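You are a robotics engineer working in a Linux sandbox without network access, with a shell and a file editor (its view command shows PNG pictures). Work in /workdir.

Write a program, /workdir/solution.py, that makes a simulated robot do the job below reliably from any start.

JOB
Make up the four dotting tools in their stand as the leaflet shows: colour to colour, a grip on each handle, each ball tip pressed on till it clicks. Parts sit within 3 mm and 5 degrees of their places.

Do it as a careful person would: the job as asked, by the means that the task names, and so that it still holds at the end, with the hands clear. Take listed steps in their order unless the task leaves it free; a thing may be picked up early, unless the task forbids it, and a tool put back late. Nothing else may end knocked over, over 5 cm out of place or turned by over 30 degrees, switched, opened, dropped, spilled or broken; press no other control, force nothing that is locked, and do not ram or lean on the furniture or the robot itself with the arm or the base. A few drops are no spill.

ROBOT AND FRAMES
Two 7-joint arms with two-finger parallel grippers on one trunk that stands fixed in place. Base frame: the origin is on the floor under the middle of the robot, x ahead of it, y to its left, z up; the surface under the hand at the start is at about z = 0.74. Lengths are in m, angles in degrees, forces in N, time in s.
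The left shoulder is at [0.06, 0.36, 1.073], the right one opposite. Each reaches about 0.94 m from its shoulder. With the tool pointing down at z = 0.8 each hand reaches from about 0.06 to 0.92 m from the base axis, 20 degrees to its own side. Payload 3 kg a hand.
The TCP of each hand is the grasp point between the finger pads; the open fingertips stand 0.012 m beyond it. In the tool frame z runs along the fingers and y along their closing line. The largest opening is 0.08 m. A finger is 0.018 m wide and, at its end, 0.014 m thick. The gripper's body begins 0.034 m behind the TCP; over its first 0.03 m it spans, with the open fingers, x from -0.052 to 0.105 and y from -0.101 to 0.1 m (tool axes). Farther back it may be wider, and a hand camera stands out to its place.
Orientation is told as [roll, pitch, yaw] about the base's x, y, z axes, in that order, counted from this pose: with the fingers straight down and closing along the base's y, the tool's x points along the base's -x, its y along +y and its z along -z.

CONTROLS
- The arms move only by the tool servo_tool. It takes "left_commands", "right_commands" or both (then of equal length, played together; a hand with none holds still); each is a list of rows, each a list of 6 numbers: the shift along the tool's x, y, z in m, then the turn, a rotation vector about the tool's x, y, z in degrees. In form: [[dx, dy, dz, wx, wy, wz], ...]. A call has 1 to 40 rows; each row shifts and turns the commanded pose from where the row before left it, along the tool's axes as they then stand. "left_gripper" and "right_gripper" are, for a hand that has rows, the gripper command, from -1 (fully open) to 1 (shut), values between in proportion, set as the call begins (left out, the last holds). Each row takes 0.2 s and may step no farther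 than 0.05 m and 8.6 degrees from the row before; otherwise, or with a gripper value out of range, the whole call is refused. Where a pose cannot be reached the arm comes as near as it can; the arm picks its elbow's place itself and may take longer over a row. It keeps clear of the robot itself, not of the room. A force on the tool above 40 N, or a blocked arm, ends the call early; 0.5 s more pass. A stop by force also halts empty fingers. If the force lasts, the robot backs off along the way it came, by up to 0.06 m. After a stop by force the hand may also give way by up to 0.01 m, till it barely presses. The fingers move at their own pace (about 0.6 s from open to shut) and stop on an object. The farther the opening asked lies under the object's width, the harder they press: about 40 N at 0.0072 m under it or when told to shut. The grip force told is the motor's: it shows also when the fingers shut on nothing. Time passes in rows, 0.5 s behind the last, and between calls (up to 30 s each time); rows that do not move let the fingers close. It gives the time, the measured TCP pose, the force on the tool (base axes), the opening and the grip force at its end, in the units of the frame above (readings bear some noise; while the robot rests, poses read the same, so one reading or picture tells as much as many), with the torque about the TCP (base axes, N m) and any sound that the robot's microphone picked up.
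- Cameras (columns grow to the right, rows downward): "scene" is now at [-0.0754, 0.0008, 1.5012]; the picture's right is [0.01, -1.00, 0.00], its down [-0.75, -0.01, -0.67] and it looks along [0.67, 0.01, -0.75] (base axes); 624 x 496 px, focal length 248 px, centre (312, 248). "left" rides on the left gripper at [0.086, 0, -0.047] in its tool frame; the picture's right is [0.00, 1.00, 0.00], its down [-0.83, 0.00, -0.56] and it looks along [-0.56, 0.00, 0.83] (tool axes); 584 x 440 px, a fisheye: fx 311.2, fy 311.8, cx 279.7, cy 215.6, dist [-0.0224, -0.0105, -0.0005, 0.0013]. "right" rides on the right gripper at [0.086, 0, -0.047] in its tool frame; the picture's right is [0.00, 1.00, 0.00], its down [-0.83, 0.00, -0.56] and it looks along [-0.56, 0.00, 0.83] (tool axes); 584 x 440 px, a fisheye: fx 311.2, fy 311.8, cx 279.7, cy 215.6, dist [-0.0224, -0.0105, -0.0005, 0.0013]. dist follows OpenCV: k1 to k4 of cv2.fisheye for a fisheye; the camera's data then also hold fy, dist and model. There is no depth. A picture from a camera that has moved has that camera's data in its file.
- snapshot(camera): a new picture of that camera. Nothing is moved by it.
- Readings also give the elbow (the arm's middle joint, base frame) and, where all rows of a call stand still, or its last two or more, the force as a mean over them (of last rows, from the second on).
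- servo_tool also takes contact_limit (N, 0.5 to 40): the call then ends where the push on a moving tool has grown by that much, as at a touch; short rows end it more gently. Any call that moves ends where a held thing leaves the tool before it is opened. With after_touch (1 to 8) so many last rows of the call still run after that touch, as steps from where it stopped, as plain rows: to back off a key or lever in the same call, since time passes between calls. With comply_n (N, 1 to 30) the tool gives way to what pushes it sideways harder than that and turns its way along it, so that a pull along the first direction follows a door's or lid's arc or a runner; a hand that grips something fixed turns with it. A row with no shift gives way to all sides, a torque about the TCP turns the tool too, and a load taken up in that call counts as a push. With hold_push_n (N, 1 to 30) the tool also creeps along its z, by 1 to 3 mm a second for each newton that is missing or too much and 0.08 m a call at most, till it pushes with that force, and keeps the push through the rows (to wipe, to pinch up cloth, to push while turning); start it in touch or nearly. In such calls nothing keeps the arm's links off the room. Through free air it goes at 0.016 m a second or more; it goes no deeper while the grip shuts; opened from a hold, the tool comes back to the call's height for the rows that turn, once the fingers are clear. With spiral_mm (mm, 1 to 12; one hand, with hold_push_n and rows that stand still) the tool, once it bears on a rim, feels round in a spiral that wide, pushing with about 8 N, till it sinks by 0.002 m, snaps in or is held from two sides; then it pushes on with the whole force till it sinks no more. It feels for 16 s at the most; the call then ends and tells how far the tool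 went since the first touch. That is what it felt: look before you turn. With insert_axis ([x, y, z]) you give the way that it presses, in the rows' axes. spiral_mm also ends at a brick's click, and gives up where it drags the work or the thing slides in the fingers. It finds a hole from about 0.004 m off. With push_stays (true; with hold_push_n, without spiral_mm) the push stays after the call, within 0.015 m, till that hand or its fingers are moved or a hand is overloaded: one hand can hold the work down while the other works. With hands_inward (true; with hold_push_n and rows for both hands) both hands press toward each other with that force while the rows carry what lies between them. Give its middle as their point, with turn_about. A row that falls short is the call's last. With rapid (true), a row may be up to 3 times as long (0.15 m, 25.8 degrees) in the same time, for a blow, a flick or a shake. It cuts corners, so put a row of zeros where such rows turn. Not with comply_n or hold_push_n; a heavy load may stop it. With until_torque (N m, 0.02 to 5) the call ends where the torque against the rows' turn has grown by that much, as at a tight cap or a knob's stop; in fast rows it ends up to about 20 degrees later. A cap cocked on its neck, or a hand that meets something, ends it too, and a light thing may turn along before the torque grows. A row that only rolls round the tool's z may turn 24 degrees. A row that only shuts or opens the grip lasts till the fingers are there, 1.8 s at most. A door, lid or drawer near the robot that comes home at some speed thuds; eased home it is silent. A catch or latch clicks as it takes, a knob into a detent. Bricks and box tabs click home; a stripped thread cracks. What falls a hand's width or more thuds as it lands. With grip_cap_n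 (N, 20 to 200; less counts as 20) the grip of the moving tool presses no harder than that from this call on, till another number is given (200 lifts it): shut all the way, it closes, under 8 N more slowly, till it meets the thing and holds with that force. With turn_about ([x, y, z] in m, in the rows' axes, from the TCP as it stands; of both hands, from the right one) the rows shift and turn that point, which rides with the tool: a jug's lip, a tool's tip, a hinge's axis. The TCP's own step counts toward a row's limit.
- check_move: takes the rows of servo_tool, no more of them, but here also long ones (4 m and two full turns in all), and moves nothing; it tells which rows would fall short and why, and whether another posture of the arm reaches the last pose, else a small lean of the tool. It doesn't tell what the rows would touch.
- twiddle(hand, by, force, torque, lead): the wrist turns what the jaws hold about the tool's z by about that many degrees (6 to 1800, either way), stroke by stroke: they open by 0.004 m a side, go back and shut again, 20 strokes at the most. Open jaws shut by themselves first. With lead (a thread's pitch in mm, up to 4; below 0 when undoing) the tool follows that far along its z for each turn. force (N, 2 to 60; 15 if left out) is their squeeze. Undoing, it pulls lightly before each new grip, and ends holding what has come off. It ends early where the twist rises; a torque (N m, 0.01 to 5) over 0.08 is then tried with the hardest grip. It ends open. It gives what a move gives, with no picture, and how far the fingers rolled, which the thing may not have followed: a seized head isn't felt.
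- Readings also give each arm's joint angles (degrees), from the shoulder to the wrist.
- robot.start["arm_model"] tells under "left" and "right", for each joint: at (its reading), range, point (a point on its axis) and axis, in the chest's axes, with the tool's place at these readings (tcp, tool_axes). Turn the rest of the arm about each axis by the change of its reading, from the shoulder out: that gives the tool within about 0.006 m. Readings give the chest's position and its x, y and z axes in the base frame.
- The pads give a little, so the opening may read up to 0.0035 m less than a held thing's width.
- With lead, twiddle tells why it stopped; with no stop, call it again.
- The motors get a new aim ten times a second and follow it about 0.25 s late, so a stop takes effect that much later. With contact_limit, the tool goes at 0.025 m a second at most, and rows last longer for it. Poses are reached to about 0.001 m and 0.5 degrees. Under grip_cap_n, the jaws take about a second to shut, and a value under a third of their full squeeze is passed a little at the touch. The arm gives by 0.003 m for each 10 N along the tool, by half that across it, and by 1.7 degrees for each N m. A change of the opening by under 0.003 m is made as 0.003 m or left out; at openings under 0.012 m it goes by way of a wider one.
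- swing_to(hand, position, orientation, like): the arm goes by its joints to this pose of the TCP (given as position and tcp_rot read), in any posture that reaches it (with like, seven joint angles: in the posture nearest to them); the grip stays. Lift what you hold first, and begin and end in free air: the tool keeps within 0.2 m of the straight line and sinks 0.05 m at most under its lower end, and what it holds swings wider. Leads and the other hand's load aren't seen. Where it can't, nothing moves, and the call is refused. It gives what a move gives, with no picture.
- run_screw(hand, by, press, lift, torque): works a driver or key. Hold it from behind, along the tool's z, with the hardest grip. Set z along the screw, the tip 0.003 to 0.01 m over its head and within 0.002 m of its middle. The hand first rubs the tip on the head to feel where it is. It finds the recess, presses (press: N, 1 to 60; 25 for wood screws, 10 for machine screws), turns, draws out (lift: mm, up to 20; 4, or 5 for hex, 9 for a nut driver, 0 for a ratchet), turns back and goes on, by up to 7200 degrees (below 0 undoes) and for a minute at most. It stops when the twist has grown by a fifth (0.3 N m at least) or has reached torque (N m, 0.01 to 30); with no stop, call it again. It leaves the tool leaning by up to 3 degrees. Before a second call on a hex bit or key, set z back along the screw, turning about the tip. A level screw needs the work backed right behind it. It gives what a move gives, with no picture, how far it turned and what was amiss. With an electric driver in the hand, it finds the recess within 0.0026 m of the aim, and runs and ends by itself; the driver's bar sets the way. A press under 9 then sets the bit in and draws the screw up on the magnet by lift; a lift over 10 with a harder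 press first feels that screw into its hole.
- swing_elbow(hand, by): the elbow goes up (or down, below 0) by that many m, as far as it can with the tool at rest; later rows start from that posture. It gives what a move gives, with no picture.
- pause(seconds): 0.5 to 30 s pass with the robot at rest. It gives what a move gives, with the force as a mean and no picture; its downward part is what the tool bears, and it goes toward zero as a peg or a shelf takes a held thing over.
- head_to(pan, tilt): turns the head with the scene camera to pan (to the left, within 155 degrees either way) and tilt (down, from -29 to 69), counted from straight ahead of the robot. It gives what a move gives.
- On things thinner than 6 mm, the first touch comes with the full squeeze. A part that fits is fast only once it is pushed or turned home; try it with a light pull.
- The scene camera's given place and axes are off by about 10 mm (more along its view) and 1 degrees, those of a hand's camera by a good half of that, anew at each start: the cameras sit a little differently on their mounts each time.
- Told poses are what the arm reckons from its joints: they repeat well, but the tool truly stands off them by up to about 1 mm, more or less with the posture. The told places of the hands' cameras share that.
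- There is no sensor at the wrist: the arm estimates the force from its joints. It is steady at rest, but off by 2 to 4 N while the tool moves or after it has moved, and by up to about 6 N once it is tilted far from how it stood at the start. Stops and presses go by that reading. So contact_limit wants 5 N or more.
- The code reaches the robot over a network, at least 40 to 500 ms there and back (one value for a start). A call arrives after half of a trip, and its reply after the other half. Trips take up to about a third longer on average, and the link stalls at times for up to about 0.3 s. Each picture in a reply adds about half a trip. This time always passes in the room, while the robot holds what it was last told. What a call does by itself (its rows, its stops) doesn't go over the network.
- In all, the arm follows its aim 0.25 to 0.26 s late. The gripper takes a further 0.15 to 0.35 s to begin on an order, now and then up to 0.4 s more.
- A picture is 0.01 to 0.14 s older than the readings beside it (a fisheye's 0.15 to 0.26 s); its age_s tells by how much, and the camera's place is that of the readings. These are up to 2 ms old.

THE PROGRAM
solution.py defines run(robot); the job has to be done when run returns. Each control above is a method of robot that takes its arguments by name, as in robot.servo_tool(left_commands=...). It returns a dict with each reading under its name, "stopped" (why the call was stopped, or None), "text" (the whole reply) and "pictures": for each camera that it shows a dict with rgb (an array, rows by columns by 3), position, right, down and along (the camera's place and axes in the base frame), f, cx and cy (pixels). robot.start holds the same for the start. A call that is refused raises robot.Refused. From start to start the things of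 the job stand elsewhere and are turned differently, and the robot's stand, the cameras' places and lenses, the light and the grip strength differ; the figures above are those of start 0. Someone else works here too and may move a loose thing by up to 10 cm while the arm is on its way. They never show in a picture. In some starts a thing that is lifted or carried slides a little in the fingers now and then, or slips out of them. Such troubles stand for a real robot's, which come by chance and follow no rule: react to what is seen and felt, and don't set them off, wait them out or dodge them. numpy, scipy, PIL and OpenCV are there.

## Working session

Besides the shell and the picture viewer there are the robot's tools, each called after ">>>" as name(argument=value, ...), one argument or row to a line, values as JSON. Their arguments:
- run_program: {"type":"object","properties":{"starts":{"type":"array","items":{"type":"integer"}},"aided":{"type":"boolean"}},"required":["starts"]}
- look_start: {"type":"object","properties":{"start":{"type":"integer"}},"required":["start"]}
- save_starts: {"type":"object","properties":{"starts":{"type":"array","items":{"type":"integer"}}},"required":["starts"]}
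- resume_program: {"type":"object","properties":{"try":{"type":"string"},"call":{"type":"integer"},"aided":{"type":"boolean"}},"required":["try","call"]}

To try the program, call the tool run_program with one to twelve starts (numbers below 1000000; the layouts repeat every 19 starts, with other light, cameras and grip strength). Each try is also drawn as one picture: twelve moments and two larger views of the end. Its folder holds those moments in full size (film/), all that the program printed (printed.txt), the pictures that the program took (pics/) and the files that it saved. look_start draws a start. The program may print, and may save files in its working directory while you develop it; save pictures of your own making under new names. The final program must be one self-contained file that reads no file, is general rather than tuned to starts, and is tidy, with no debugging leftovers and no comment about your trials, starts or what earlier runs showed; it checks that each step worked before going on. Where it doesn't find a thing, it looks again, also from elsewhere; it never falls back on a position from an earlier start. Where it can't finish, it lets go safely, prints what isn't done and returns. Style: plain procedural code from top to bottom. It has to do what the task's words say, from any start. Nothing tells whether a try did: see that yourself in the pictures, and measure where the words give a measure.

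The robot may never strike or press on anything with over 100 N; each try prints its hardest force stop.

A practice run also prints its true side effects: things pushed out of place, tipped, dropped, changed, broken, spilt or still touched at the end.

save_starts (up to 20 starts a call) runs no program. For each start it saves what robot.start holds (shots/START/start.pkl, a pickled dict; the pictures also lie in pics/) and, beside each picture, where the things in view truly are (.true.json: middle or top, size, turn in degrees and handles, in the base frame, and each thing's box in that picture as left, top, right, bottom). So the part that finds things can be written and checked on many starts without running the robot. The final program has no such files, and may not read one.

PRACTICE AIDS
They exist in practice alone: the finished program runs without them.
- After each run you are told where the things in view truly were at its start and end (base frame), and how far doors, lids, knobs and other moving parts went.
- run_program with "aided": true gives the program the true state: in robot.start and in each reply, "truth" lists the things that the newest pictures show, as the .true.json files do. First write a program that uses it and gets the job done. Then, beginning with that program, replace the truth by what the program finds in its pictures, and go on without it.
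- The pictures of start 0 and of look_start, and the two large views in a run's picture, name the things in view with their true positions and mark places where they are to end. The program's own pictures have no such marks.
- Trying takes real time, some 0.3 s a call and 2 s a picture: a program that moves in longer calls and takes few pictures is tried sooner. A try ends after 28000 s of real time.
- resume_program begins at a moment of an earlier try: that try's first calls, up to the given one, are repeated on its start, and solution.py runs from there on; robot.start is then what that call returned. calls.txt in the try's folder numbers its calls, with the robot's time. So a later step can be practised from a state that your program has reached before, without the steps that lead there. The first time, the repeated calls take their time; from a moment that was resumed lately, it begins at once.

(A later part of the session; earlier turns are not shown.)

View /workdir/pics/a.png

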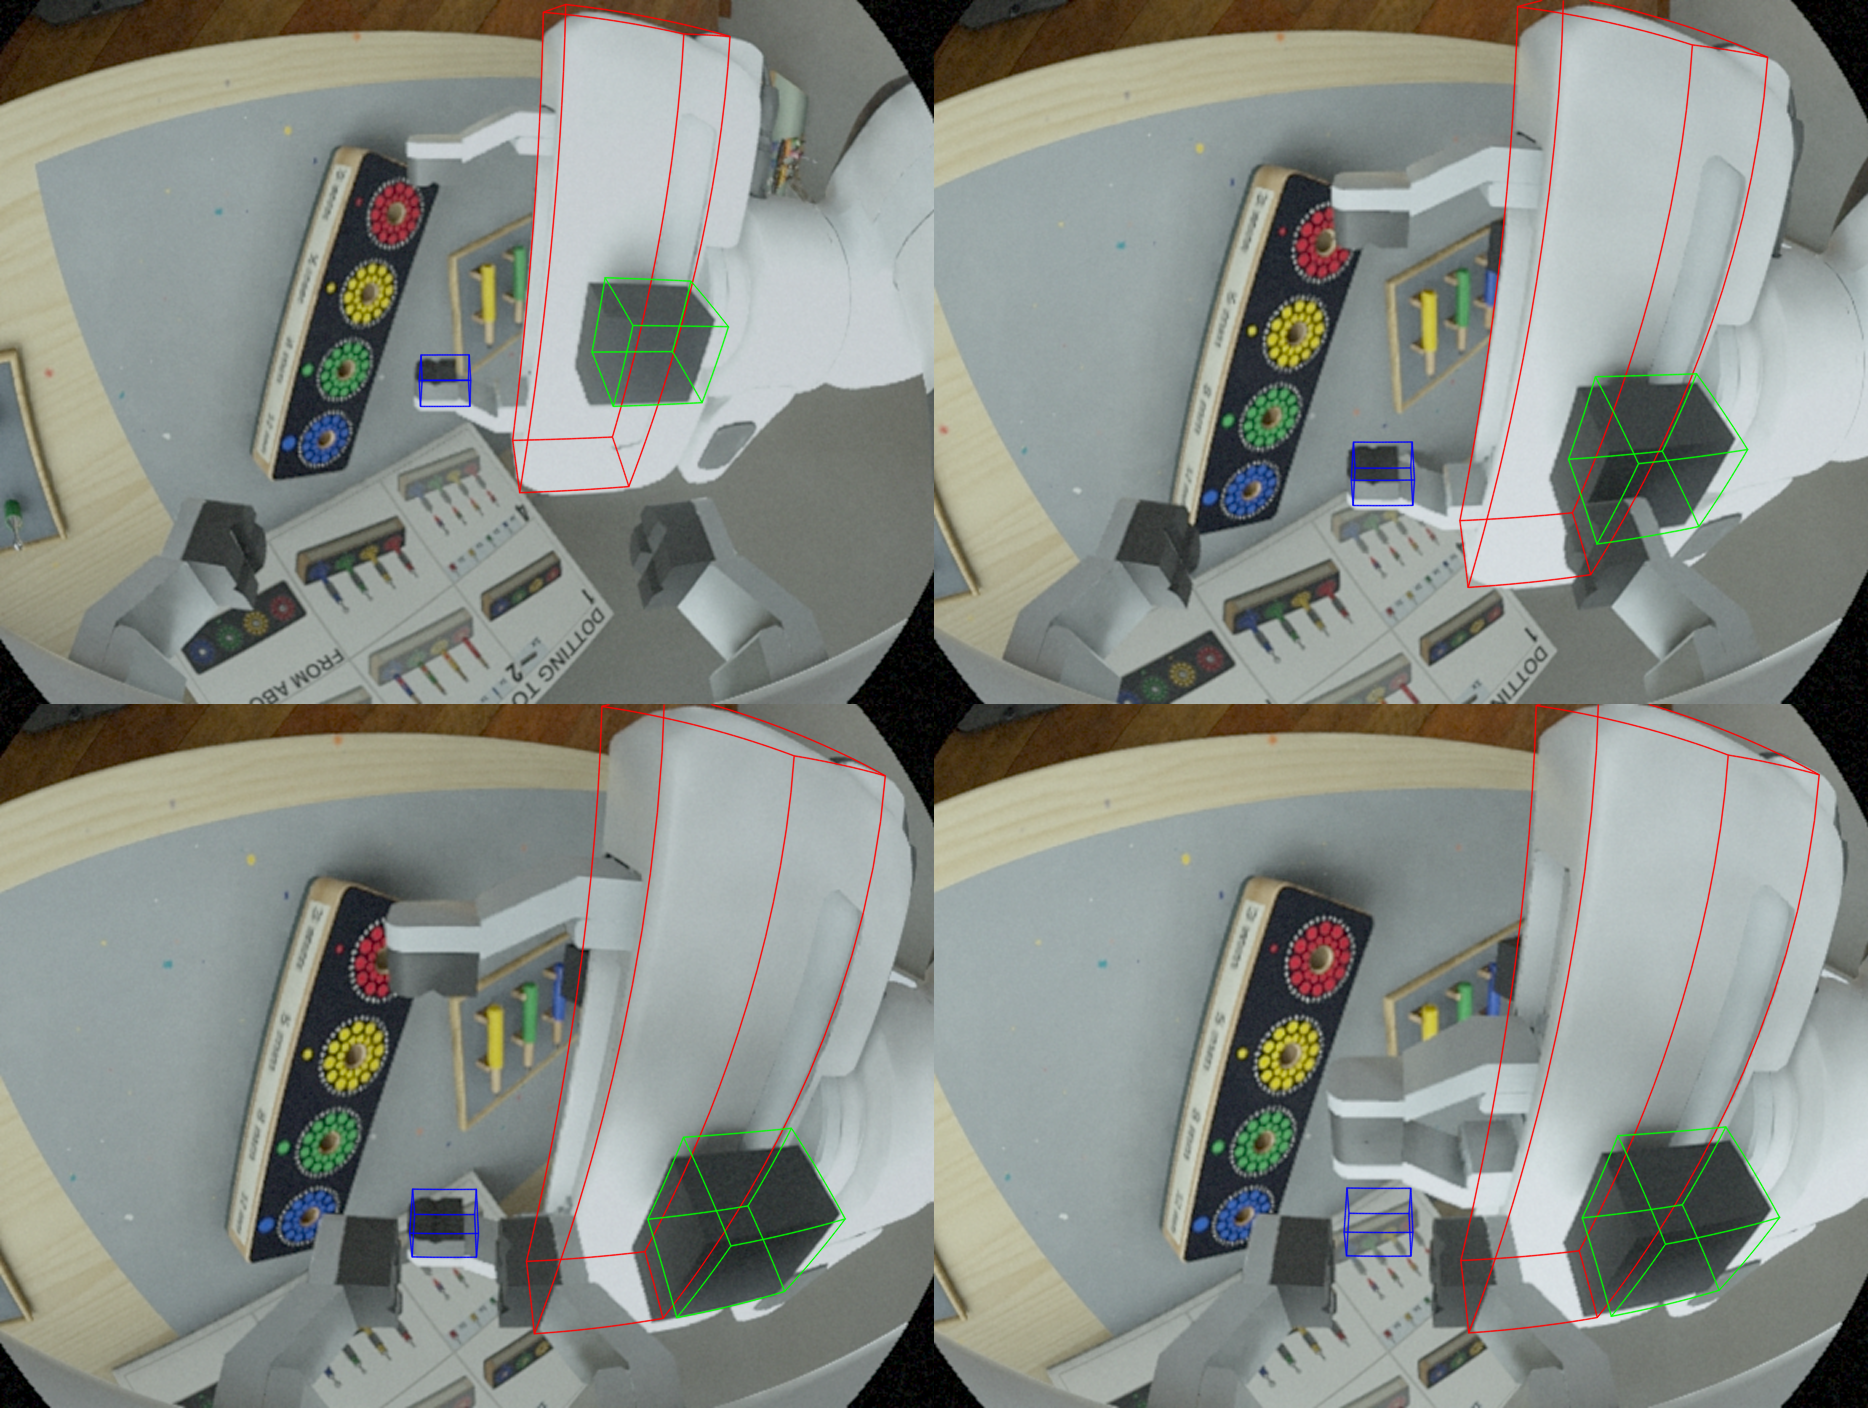

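View /workdir/pics/b.png

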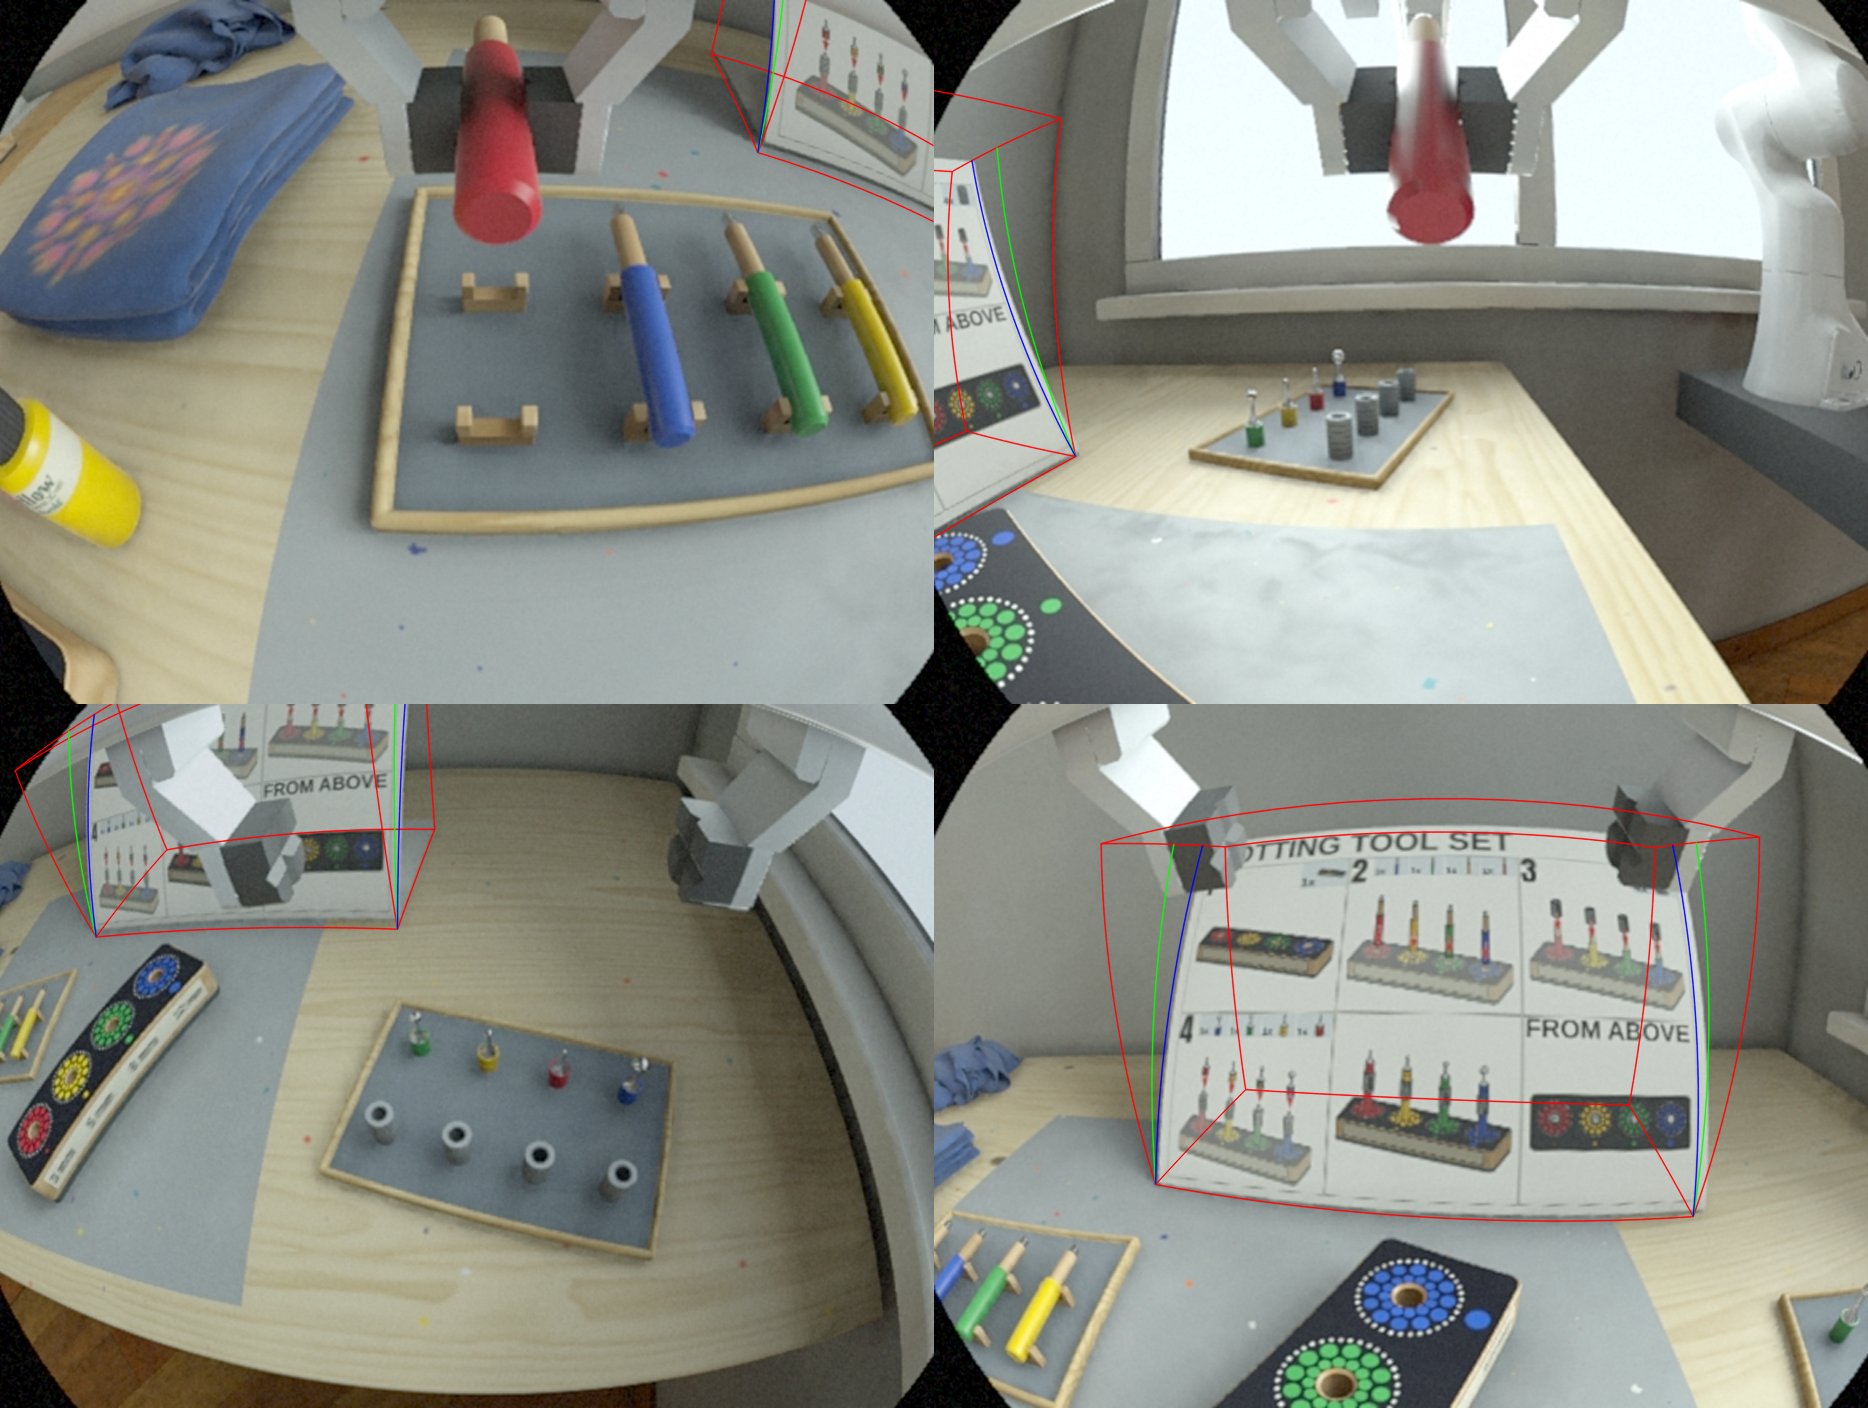

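```bash
cd /workdir; mkdir -p src; cat > aided1.py <<'E'
import numpy as np, cv2, pickle
from scipy.spatial.transform import Rotation
UP=np.array([0.,0,1]); DOWN_AXES=np.diag([-1.,1,-1])
SIDE={'left':1,'right':-1}; OTHER={'left':'right','right':'left'}
COLOURS=['red','yellow','green','blue']
TIP_LEN=dict(red=.037,yellow=.039,green=.042,blue=.046)
W={}
LOG=[]
class Lost(Exception): pass
def axes(a): return Rotation.from_euler('xyz',a,degrees=True).as_matrix()@DOWN_AXES
def angles(R): return Rotation.from_matrix(R@DOWN_AXES).as_euler('xyz',degrees=True)
def shoulder(h): return np.array([0.06,0.36*SIDE[h],1.073])
def measured(h):
    r=W['reply'];a=np.array(r[h+'_tcp_rot'],float)
    if h in W['aim']: a[2]+=360*np.round((W['aim'][h][1][2]-a[2])/360)
    return np.array(r[h+'_position'],float),a
def extra(r): return [l for l in r['text'].split('\n') if not l.startswith(('t:','left','right','chest','head','stops so far'))]
def move(h,way,opening=None,step=0.035,**opt):
    p0,a0=W['aim'][h];poses=[]
    for p1,a1 in way:
        p1=np.array(p1,float);a1=np.array(a1,float)
        z0,z1=axes(a0)[:,2],axes(a1)[:,2]
        n=int(max(1,np.ceil(np.linalg.norm(p1-p0)/step),np.ceil(np.abs(a1-a0).max()/8)))
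        while True:
            part=[];ok=True;pp,Rp=p0,axes(a0)
            for s in np.arange(1,n+1)/n:
                a=a0+s*(a1-a0);R=axes(a);p=p0+s*(p1-p0)
                p[:2]+=0.207*(R[:,2]-z0-s*(z1-z0))[:2]
                row=np.r_[Rp.T@(p-pp),np.degrees(Rotation.from_matrix(Rp.T@R).as_rotvec())]
                ok&=np.linalg.norm(row[:3])<=step*1.001 and np.linalg.norm(row[3:])<=8.3
                part.append((p,a,row));pp,Rp=p,R
            if ok: break
            n+=1
        poses+=part;p0,a0=p1,a1
    heard=[]
    for i in range(0,len(poses),40):
        ch=poses[i:i+40]
        arg={h+'_commands':[c[2].tolist() for c in ch]}
        if opening is not None: arg[h+'_gripper']=float(1-opening/0.04)
        r=W['reply']=W['robot'].servo_tool(**arg,**opt)
        W['aim'][h]=ch[-1][:2]
        p,a=measured(h);e=p-ch[-1][0];ea=a-ch[-1][1]
        ex=extra(r)
        if r['stopped'] or np.linalg.norm(e)>0.004 or 'hold_push_n' in opt: W['aim'][h]=(p,a)
        elif not opt: W['aim'][h]=(ch[-1][0]+0.25*e,ch[-1][1]+0.25*ea)
        print('  mv %.1f'%r['t'],h,np.round(p,4),np.round(a,1),'e',np.round(e*1000,1),'j',np.round(r[h+'_joint angles']).astype(int),'F',r[h+'_contact_force'],'w',r[h+'_grip_width'],[x[:90] for x in ex])
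        if r['stopped']: break
    return r
def jaws(h,opening): return move(h,[W['aim'][h]]*3,opening)
def travel(h,p,a,opening=None,height=0.93):
    p0,a0=W['aim'][h];z=max(height,min(p0[2],p[2]))
    way=[]
    if p0[2]<z-1e-3: way.append((np.r_[p0[:2],z],a0))
    way.append((np.r_[p[:2],max(z,p[2])],a))
    if p[2]<z-1e-3: way.append((p,a))
    return move(h,way,opening)
def snap(h,tag):
    r=W['robot'].snapshot(camera=h)
    rp=W['reply']
    LOG.append(dict(tag=tag,hand=h,pic=r['pictures'][h],truth=r.get('truth'),pose={k:(rp[k+'_position'],rp[k+'_tcp_rot'],rp[k+'_grip_width']) for k in SIDE},t=rp['t']))
    for t in r.get('truth',[]):
        if 'grip' in t['name']: continue
        o=W['T'].get(t['name'])
        if o and ('tray' in t['name'] or 'stand' in t['name'] or 'leaflet' in t['name'] or 'paint' in t['name']) and (np.linalg.norm(np.subtract(o['centre'],t['centre']))>0.002): print('MOVED',rp['t'],t['name'],o['centre'],o['yaw'],'->',t['centre'],t['yaw'])
        W['T'][t['name']]=t
    return r
def true(r,name,p=None):
    L=[t for t in r['truth'] if t['name']==name]
    if not L: return W['T'].get(name)
    return L[0] if p is None else min(L,key=lambda t:np.linalg.norm(np.array(t['centre'])-p))
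def inhand(h,name,tag):
    r=snap(h,tag+' '+name);p,a=measured(h);t=true(r,name,p)
    if t is None: print('INHAND none');raise Lost
    rel=axes(a).T@(np.array(t['centre'])-p)
    print('INHAND',tag,h,name,np.round(rel*1000,1),'tilt',t['tilt'],'yaw',t['yaw'],'w',W['reply'][h+'_grip_width'],t['centre'])
    if W['reply'][h+'_grip_width']<0.002 or np.linalg.norm(rel)>0.07: raise Lost
    return r,t
HAND_BOXES=[((-.02,-.103,-.1),(.02,.103,-.034)),((-.053,-.017,-.087),(-.02,.017,-.046)),((.02,-.022,-.075),(.105,.022,-.034)),((-.05,-.05,-.25),(.05,.05,-.1)),((-.011,-.046,-.034),(.011,.046,-.008)),((-.009,-.031,-.008),(.009,.031,.012))]
def clearance(p,R,posts):
    if not len(posts): return 1.
    q=(posts[:,:3]-p)@R
    return min((np.linalg.norm(np.maximum(0,np.maximum(np.array(lo)-q,q-np.array(hi))),axis=1)-posts[:,3]).min() for lo,hi in HAND_BOXES)
def post(xy,top,r): return [[xy[0],xy[1],z,r] for z in np.arange(top-r*0.7,0.75,-0.006)]
def arm_cost(h,p,a):
    R=axes(a);z=R[:,2];s=shoulder(h);q=p-0.207*z
    d=q-s;D=np.linalg.norm(d)-0.08
    fore=d/np.linalg.norm(d);dn=-UP+fore*fore[2];dn/=np.linalg.norm(dn)
    b=np.arccos(np.clip((D*D+.3928**2-.3266**2)/(2*D*.3928),-1,1))
    fore=fore*np.cos(b)+dn*np.sin(b)
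    fa=d/np.linalg.norm(d)*np.cos(b+0.21)+dn*np.sin(b+0.21)
    u=fa-z*(fa@z);u/=np.linalg.norm(u)
    reach=np.linalg.norm(q-0.088*u-s)
    j6=np.degrees(np.arccos(fa@z))
    az=np.degrees(np.arctan2(d[1],d[0]))
    uy=np.degrees(np.arctan2(u@R[:,1],-u@R[:,0]))
    j7=uy*-SIDE[h]
    guess=(a[2]-az)*SIDE[h]
    j7+=360*np.round((guess-j7)/360)
    c=(max(0,reach-0.67)/0.025)**2+(1e3 if reach>0.712 else 0)+(max(0,20-j6)/12)**2+(max(0,j7-70,-160-j7)/22)**2+(1e3 if not -200<j7<110 else 0)+abs(j7)/200
    return c,reach,j6,j7
def best_yaw(h,p,tilt,posts):
    best=(np.inf,0)
    for yaw in np.arange(-250,251,6):
        a=[0,tilt,yaw];c,reach,j6,j7=arm_cost(h,p,a)
        if c>100: continue
        cl=clearance(p,axes(a),posts)
        c+=(max(0,0.012-cl)/0.005)**2+(1e3 if cl<0.002 else 0)
        if c<best[0]: best=(c,yaw,round(reach,3),round(j6),round(j7),round(cl,4))
    return best
def holes():
    st=W['T']['tool stand'];y=np.radians(st['yaw']);ex=np.array([np.cos(y),np.sin(y),0]);ey=np.array([-np.sin(y),np.cos(y),0])
    o=np.array(st['centre'])+ey*0.004;o[2]=0.778
    return {c:o+ex*(i-1.5)*0.06 for i,c in enumerate(COLOURS)}
def stand_posts(skip):
    H=holes();P=[]
    for c in COLOURS:
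        if c!=skip and W['top'].get(c): P+=post(H[c],W['top'][c],0.007)
    return np.array(P)
def park(h): travel(h,np.array([0.6,0.42*SIDE[h],0.98]),[0,0,0],height=0.96)
def plan(h,c,z,pick=None):
    p=holes()[c].copy();p[2]=z;out=[]
    for t in (0,10,20,30,40):
        b=best_yaw(h,p,t,stand_posts(c));k=best_yaw(h,pick[0],t,pick[1]) if pick else (0,0)
        out.append((b[0]+k[0]+t/15,t,b,k))
    o=min(out,key=lambda o:o[0]);print('PLAN',h,c,o)
    return o
def settle(h,p,a):
    move(h,[(p,a)],step=0.01)
    for i in range(2):
        e=p-measured(h)[0]
        if np.linalg.norm(e[:2])<0.0005: break
        move(h,[(W['aim'][h][0]+e,a)])
def insert(h,name,c,a,below,entry,seat,hgt):
    p=holes()[c].copy();p[2]=entry+below+0.035
    travel(h,p,a,height=hgt);r,t=inhand(h,name,'above')
    tgt=holes()[c] if 'handle' in name else np.array(W['T'][c+' tool handle']['centre'])
    off=np.array(t['centre'])-measured(h)[0];below=measured(h)[0][2]-t['foot_top_z'][0]
    if np.abs(off[:2]).max()<0.0012: off*=0
    p=np.r_[tgt[:2]-off[:2],entry+below+0.015]
    move(h,[(p,a)]);inhand(h,name,'near')
    p[2]=entry+below+0.003
    settle(h,p,a)
    r=move(h,[(np.r_[W['aim'][h][0][:2],seat+below-0.003],a)],step=0.004,contact_limit=8)
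    bottom=measured(h)[0][2]-below
    print('DEPTH',name,round((bottom-seat)*1000,1))
    if 'tip' in name:
        for i in range(8):
            r=move(h,[(W['aim'][h][0]-UP*0.002,a)],step=0.002,grip_cap_n=200)
            if 'snap' in r['text'] or r[h+'_contact_force'][2]>22: break
        print('DEPTH2',name,round((measured(h)[0][2]-below-seat)*1000,1),'snap' in r['text'])
    elif bottom-seat>0.004:
        r=move(h,[W['aim'][h]]*3,hold_push_n=8,spiral_mm=4,insert_axis=(axes(a).T@-UP).tolist())
        print('DEPTH2',name,round((measured(h)[0][2]-below-seat)*1000,1))
    inhand(h,name,'seated')
    jaws(h,0.03)
    p=W['aim'][h][0]
    move(h,[(p+UP*0.06,a)]);r=snap(h,'done '+name)
    print('DONE',name,true(r,name,p))
def do_handle(c):
    name=c+' tool handle'
    cost,tilt,b,_=plan('right',c,0.83)
    if cost>100: print('UNREACHABLE');return
    for hgt in (0.11,0.045):
        for i in range(3):
            t=W['T'][name];y=t['yaw']-90;d=np.array([np.cos(np.radians(y)),np.sin(np.radians(y)),0])
            g=np.array(t['centre'])-d*0.018;g[2]=0.762;a=[0,0,y]
            travel('left',g+UP*hgt,a,opening=0.03,height=0.93 if hgt>0.1 else 0.8);snap('left','look '+name)
            if np.linalg.norm(np.subtract(W['T'][name]['centre'],t['centre']))<0.002: break
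    move('left',[(g+UP*0.012,a)]);move('left',[(g,a)],step=0.005,contact_limit=10)
    jaws('left',0);inhand('left',name,'grasp')
    move('left',[(g+UP*0.05,a)]);inhand('left',name,'lift')
    pl=np.array([np.clip(W['T']['tool stand']['centre'][0]-0.1,0.5,0.62),0,0.93]);aL=np.array([0,-45,-90]);RL=axes(aL);up=-RL[:,0]
    RR=axes([45,0,0])@Rotation.from_euler('y',tilt,degrees=True).as_matrix();aR=angles(RR)
    travel('right',pl+up*0.16,aR,opening=0.03,height=0.96)
    travel('left',pl,aL);r,t=inhand('left',name,'carried')
    g=np.array(t['centre'])+up*0.0295
    move('right',[(g+up*0.055,aR)]);snap('right','hand1 '+name)
    move('right',[(g,aR)],step=0.015);snap('right','hand2 '+name)
    jaws('right',0);jaws('left',0.035)
    move('left',[(pl-RL[:,2]*0.06,aL)]);inhand('right',name,'taken')
    park('left')
    insert('right',name,c,[0,tilt,b[1]],0.08,0.778,0.75,0.96)
    W['top'][c]=0.851
def do_small(c,kind):
    name='grey finger grip' if kind=='grip' else c+' ball tip'
    below=0.021 if kind=='grip' else 0.015
    def where(r):
        L=[t for t in r['truth'] if t['centre'][2]<0.775 and ('grip' in t['name'] or 'ball' in t['name'])]
        return L
    t=W['T']['tip tray'];travel('right',np.array(t['centre'])+[0,0,0.17],[0,0,0],opening=0.032);r=snap('right','tray '+name)
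    for hgt in (0.1,0.05):
        L=where(r);mine=[t for t in L if t['name']==name]
        if not mine: print('NONE LEFT');return
        t=max(mine,key=lambda t:t['centre'][1]) if hgt>0.06 else min(mine,key=lambda t:np.linalg.norm(t['centre']-g))
        g=np.array(t['centre']);g[2]=0.745+below
        if hgt>0.06:
            posts=np.array(sum([post(o['centre'],o['foot_top_z'][1],0.007) for o in L if o is not t],[]))
            cost,tilt,b,k=plan('right',c,(0.812 if kind=='grip' else 0.842)+below,(g,posts))
            if cost>100: print('UNREACHABLE');return
            a=[0,tilt,k[1]]
        travel('right',g+UP*hgt,a,height=0.86 if hgt>0.06 else 0.8);r=snap('right','look '+name)
    g[:2]=true(r,name,g)['centre'][:2]
    move('right',[(g+UP*0.035,a)]);move('right',[(g,a)],step=0.005,contact_limit=10)
    jaws('right',0);inhand('right',name,'grasp')
    move('right',[(g+UP*0.05,a)]);inhand('right',name,'lift')
    insert('right',name,c,[0,tilt,b[1]],below,0.851,0.812 if kind=='grip' else 0.842,0.93)
    if kind=='tip': W['top'][c]=0.842+TIP_LEN[c]
def run(robot):
    W.update(robot=robot,reply=robot.start,aim={},T={t['name']:t for t in robot.start['truth']},top={})
    for h in SIDE: W['aim'][h]=measured(h)
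    try:
        for h in ('left','right'):
            park(OTHER[h])
            o=np.array(W['T']['tool stand']['centre']);s=shoulder(h);d=o-s;az=np.degrees(np.arctan2(d[1],d[0]));D=np.linalg.norm(d[:2])
            for dy,z,tilt in ((-70,0.88,0),(0,0.92,0),(70,0.88,0)):
                p=o-np.r_[d[:2],0]/D*max(0,D-0.76);p[2]=z
                travel(h,p,[0,tilt,az+dy],height=0.86);snap(h,'calib')
        for step in ('handle','grip','tip'):
            H=holes()
            for c in sorted(COLOURS,key=lambda c:-np.linalg.norm(H[c]-shoulder('right'))):
                if step!='handle' and c not in W['top']: continue
                print('==',step,c)
                try: do_handle(c) if step=='handle' else do_small(c,step)
                except Lost:
                    print('LOST',step,c)
                    for h in SIDE:
                        p,a=W['aim'][h];r=snap(h,'lost')
                    W['reply']=robot.pause(seconds=2)
                    for h in SIDE: park(h)
                    for h in SIDE: r=snap(h,'lost2');print([(t['name'],t['centre'],t['tilt']) for t in r['truth'] if 'tray' not in t['name']])
        park('right')
    finally:
        pickle.dump(LOG,open('log.pkl','wb'))
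E
cp aided1.py solution.py
```

```text
(no output)
```

>>> run_program(
  starts=[17],
  aided=true,
)

```text
start 17: the program ran to its end; ended at 454 s after 351 calls; force stops 0; side effects: none; picture: runs/007_start17/film.png
truly, at the start (base frame, m): tool stand middle [0.744, 0.016, 0.759], turned 44.0 degrees; red tool handle middle [0.667, 0.381, 0.758], turned 96.0 degrees; grey finger grip middle [0.707, -0.223, 0.76], turned -103.0 degrees; yellow tool handle middle [0.682, 0.232, 0.758], turned 96.0 degrees; grey finger grip middle [0.695, -0.272, 0.76], turned -103.0 degrees; green tool handle middle [0.677, 0.282, 0.758], turned 96.0 degrees; grey finger grip middle [0.684, -0.32, 0.76], turned -103.0 degrees; blue tool handle middle [0.672, 0.331, 0.758], turned 96.0 degrees; grey finger grip middle [0.673, -0.369, 0.76], turned -103.0 degrees; red ball tip middle [0.752, -0.336, 0.763], turned 77.0 degrees; yellow ball tip middle [0.764, -0.288, 0.764], turned 77.0 degrees; green ball tip middle [0.775, -0.239, 0.766], turned 77.0 degrees; blue ball tip middle [0.741, -0.385, 0.768], turned 77.0 degrees; tip tray middle [0.724, -0.304, 0.745], turned -103.0 degrees; handle tray middle [0.679, 0.306, 0.749], turned -84.0 degrees
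truly, at the end (base frame, m): tool stand middle [0.744, 0.016, 0.759], turned 44.0 degrees; red tool handle middle [0.676, -0.042, 0.8], turned 20.0 degrees; grey finger grip middle [0.804, 0.084, 0.827], turned 12.0 degrees; yellow tool handle middle [0.719, 0.0, 0.8], turned 19.0 degrees; grey finger grip middle [0.762, 0.042, 0.827], turned 72.0 degrees; green tool handle middle [0.762, 0.042, 0.8], turned 176.0 degrees; grey finger grip middle [0.719, 0.0, 0.827], turned -97.0 degrees; blue tool handle middle [0.804, 0.084, 0.8], turned -162.0 degrees; grey finger grip middle [0.676, -0.042, 0.827], turned -79.0 degrees; red ball tip middle [0.676, -0.042, 0.86], turned 100.0 degrees; yellow ball tip middle [0.719, 0.0, 0.861], turned 76.0 degrees; green ball tip middle [0.761, 0.042, 0.863], turned -139.0 degrees; blue ball tip middle [0.804, 0.084, 0.865], turned -25.0 degrees; yellow fabric paint middle [0.66, 0.5, 0.779], turned -60.0 degrees; pink fabric paint middle [0.66, 0.565, 0.779], turned -75.0 degrees; handle tray middle [0.679, 0.308, 0.749], turned -84.0 degrees
 77.0 w 0.0133 [0.751, -0.337, 0.764]
  mv 433.9 right [ 0.7503 -0.3357  0.8099] [0.  0.1 1.9] e [-0.7  0.3 -0.1] j [ 1 44  1 92 -1 43  1] F [-1.0, 1.8, -0.7] w 0.0133 []
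INHAND lift right red ball tip [-0.7 -0.3 -4.1] tilt 0 yaw 76.0 w 0.0133 [0.751, -0.336, 0.814]
  mv 437.7 right [ 0.6758 -0.0436  0.9001] [-0.2 -0.2 26.1] e [-0.7  0.  -0.9] j [19 36 10 93 -8 52  5] F [-0.3, -0.1, 0.8] w 0.0133 []
INHAND above right red ball tip [-0.9 -0.9 -3.9] tilt 0 yaw 100.0 w 0.0133 [0.677, -0.044, 0.904]
  mv 438.7 right [ 0.6747 -0.0425  0.881 ] [-0.2 -0.1 26.1] e [-0.1  0.1 -0.1] j [19 38  9 93 -8 50  6] F [-1.2, 1.9, 1.0] w 0.0133 []
INHAND near right red ball tip [-1.4 -0.1 -3. ] tilt 0 yaw 100.0 w 0.0133 [0.676, -0.042, 0.884]
  mv 440.0 right [ 0.6746 -0.0425  0.8687] [-0.1  0.1 26.1] e [-0.2  0.1 -0.4] j [20 39  9 93 -8 49  6] F [-1.9, 0.8, -0.3] w 0.0133 []
  mv 441.6 right [ 0.675  -0.0425  0.8619] [-0.1 -0.2 26.1] e [0.3 0.1 7.8] j [20 40  9 93 -8 48  6] F [-1.4, 2.1, 1.2] w 0.0133 ['stopped in row 4 (right hand): the force on the tool changed by as much as was asked; the ']
DEPTH red ball tip 4.8
  mv 442.6 right [ 0.6746 -0.0423  0.8617] [ 0.1  0.2 26.1] e [-0.4  0.2  1.8] j [19 40  9 92 -8 48  6] F [0.1, 1.0, 3.3] w 0.0133 []
  mv 443.7 right [ 0.6752 -0.0421  0.8615] [ 0.1  0.1 26.1] e [0.2 0.4 3.6] j [19 40  9 92 -8 48  6] F [-1.6, 1.2, 5.6] w 0.0133 []
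  mv 444.7 right [ 0.6758 -0.0417  0.8608] [ 0.1  0.  26.1] e [0.8 0.8 4.9] j [19 40  9 92 -8 48  6] F [-2.1, 1.3, 8.9] w 0.0133 []
  mv 445.7 right [ 0.6758 -0.042   0.8603] [ 0.1 -0.1 26.1] e [ 0.  -0.3  1.5] j [19 40  9 92 -8 48  6] F [-1.9, 1.9, 10.2] w 0.0133 []
  mv 446.8 right [ 0.6753 -0.0424  0.8563] [ 0.1  0.  26.1] e [-0.5 -0.7 -0.5] j [20 40  9 92 -8 48  6] F [-1.9, 1.4, 7.0] w 0.0133 ['heard: snap']
DEPTH2 red ball tip -0.8 True
INHAND seated right red ball tip [-0.8  0.1 -3.7] tilt 0 yaw 100.0 w 0.0133 [0.676, -0.042, 0.86]
  mv 449.1 right [ 0.6753 -0.0422  0.8565] [ 0.1  0.3 26.1] e [-0.5 -0.5 -0.3] j [20 40  9 92 -8 48  6] F [-2.6, 1.2, 1.3] w 0.0303 []
  mv 450.1 right [ 0.6748 -0.0424  0.912 ] [ 0.1  0.2 26.1] e [-0.9 -0.6 -4.7] j [19 35 10 92 -7 53  5] F [-1.9, 0.5, -1.3] w 0.0303 []
DONE red ball tip {'name': 'red ball tip', 'centre': [0.676, -0.042, 0.86], 'size': [0.014, 0.014, 0.037], 'yaw': 100.0, 'tilt': 0, 'foot_top_z': [0.842, 0.879]}
  mv 453.8 right [ 0.5983 -0.4198  0.9814] [ 0.1 -0.2 -0.2] e [-1.7  0.2  1.4] j [ -3   5  -4 126   0  48  -7] F [0.4, 0.0, 0.2] w 0.0303 []
```

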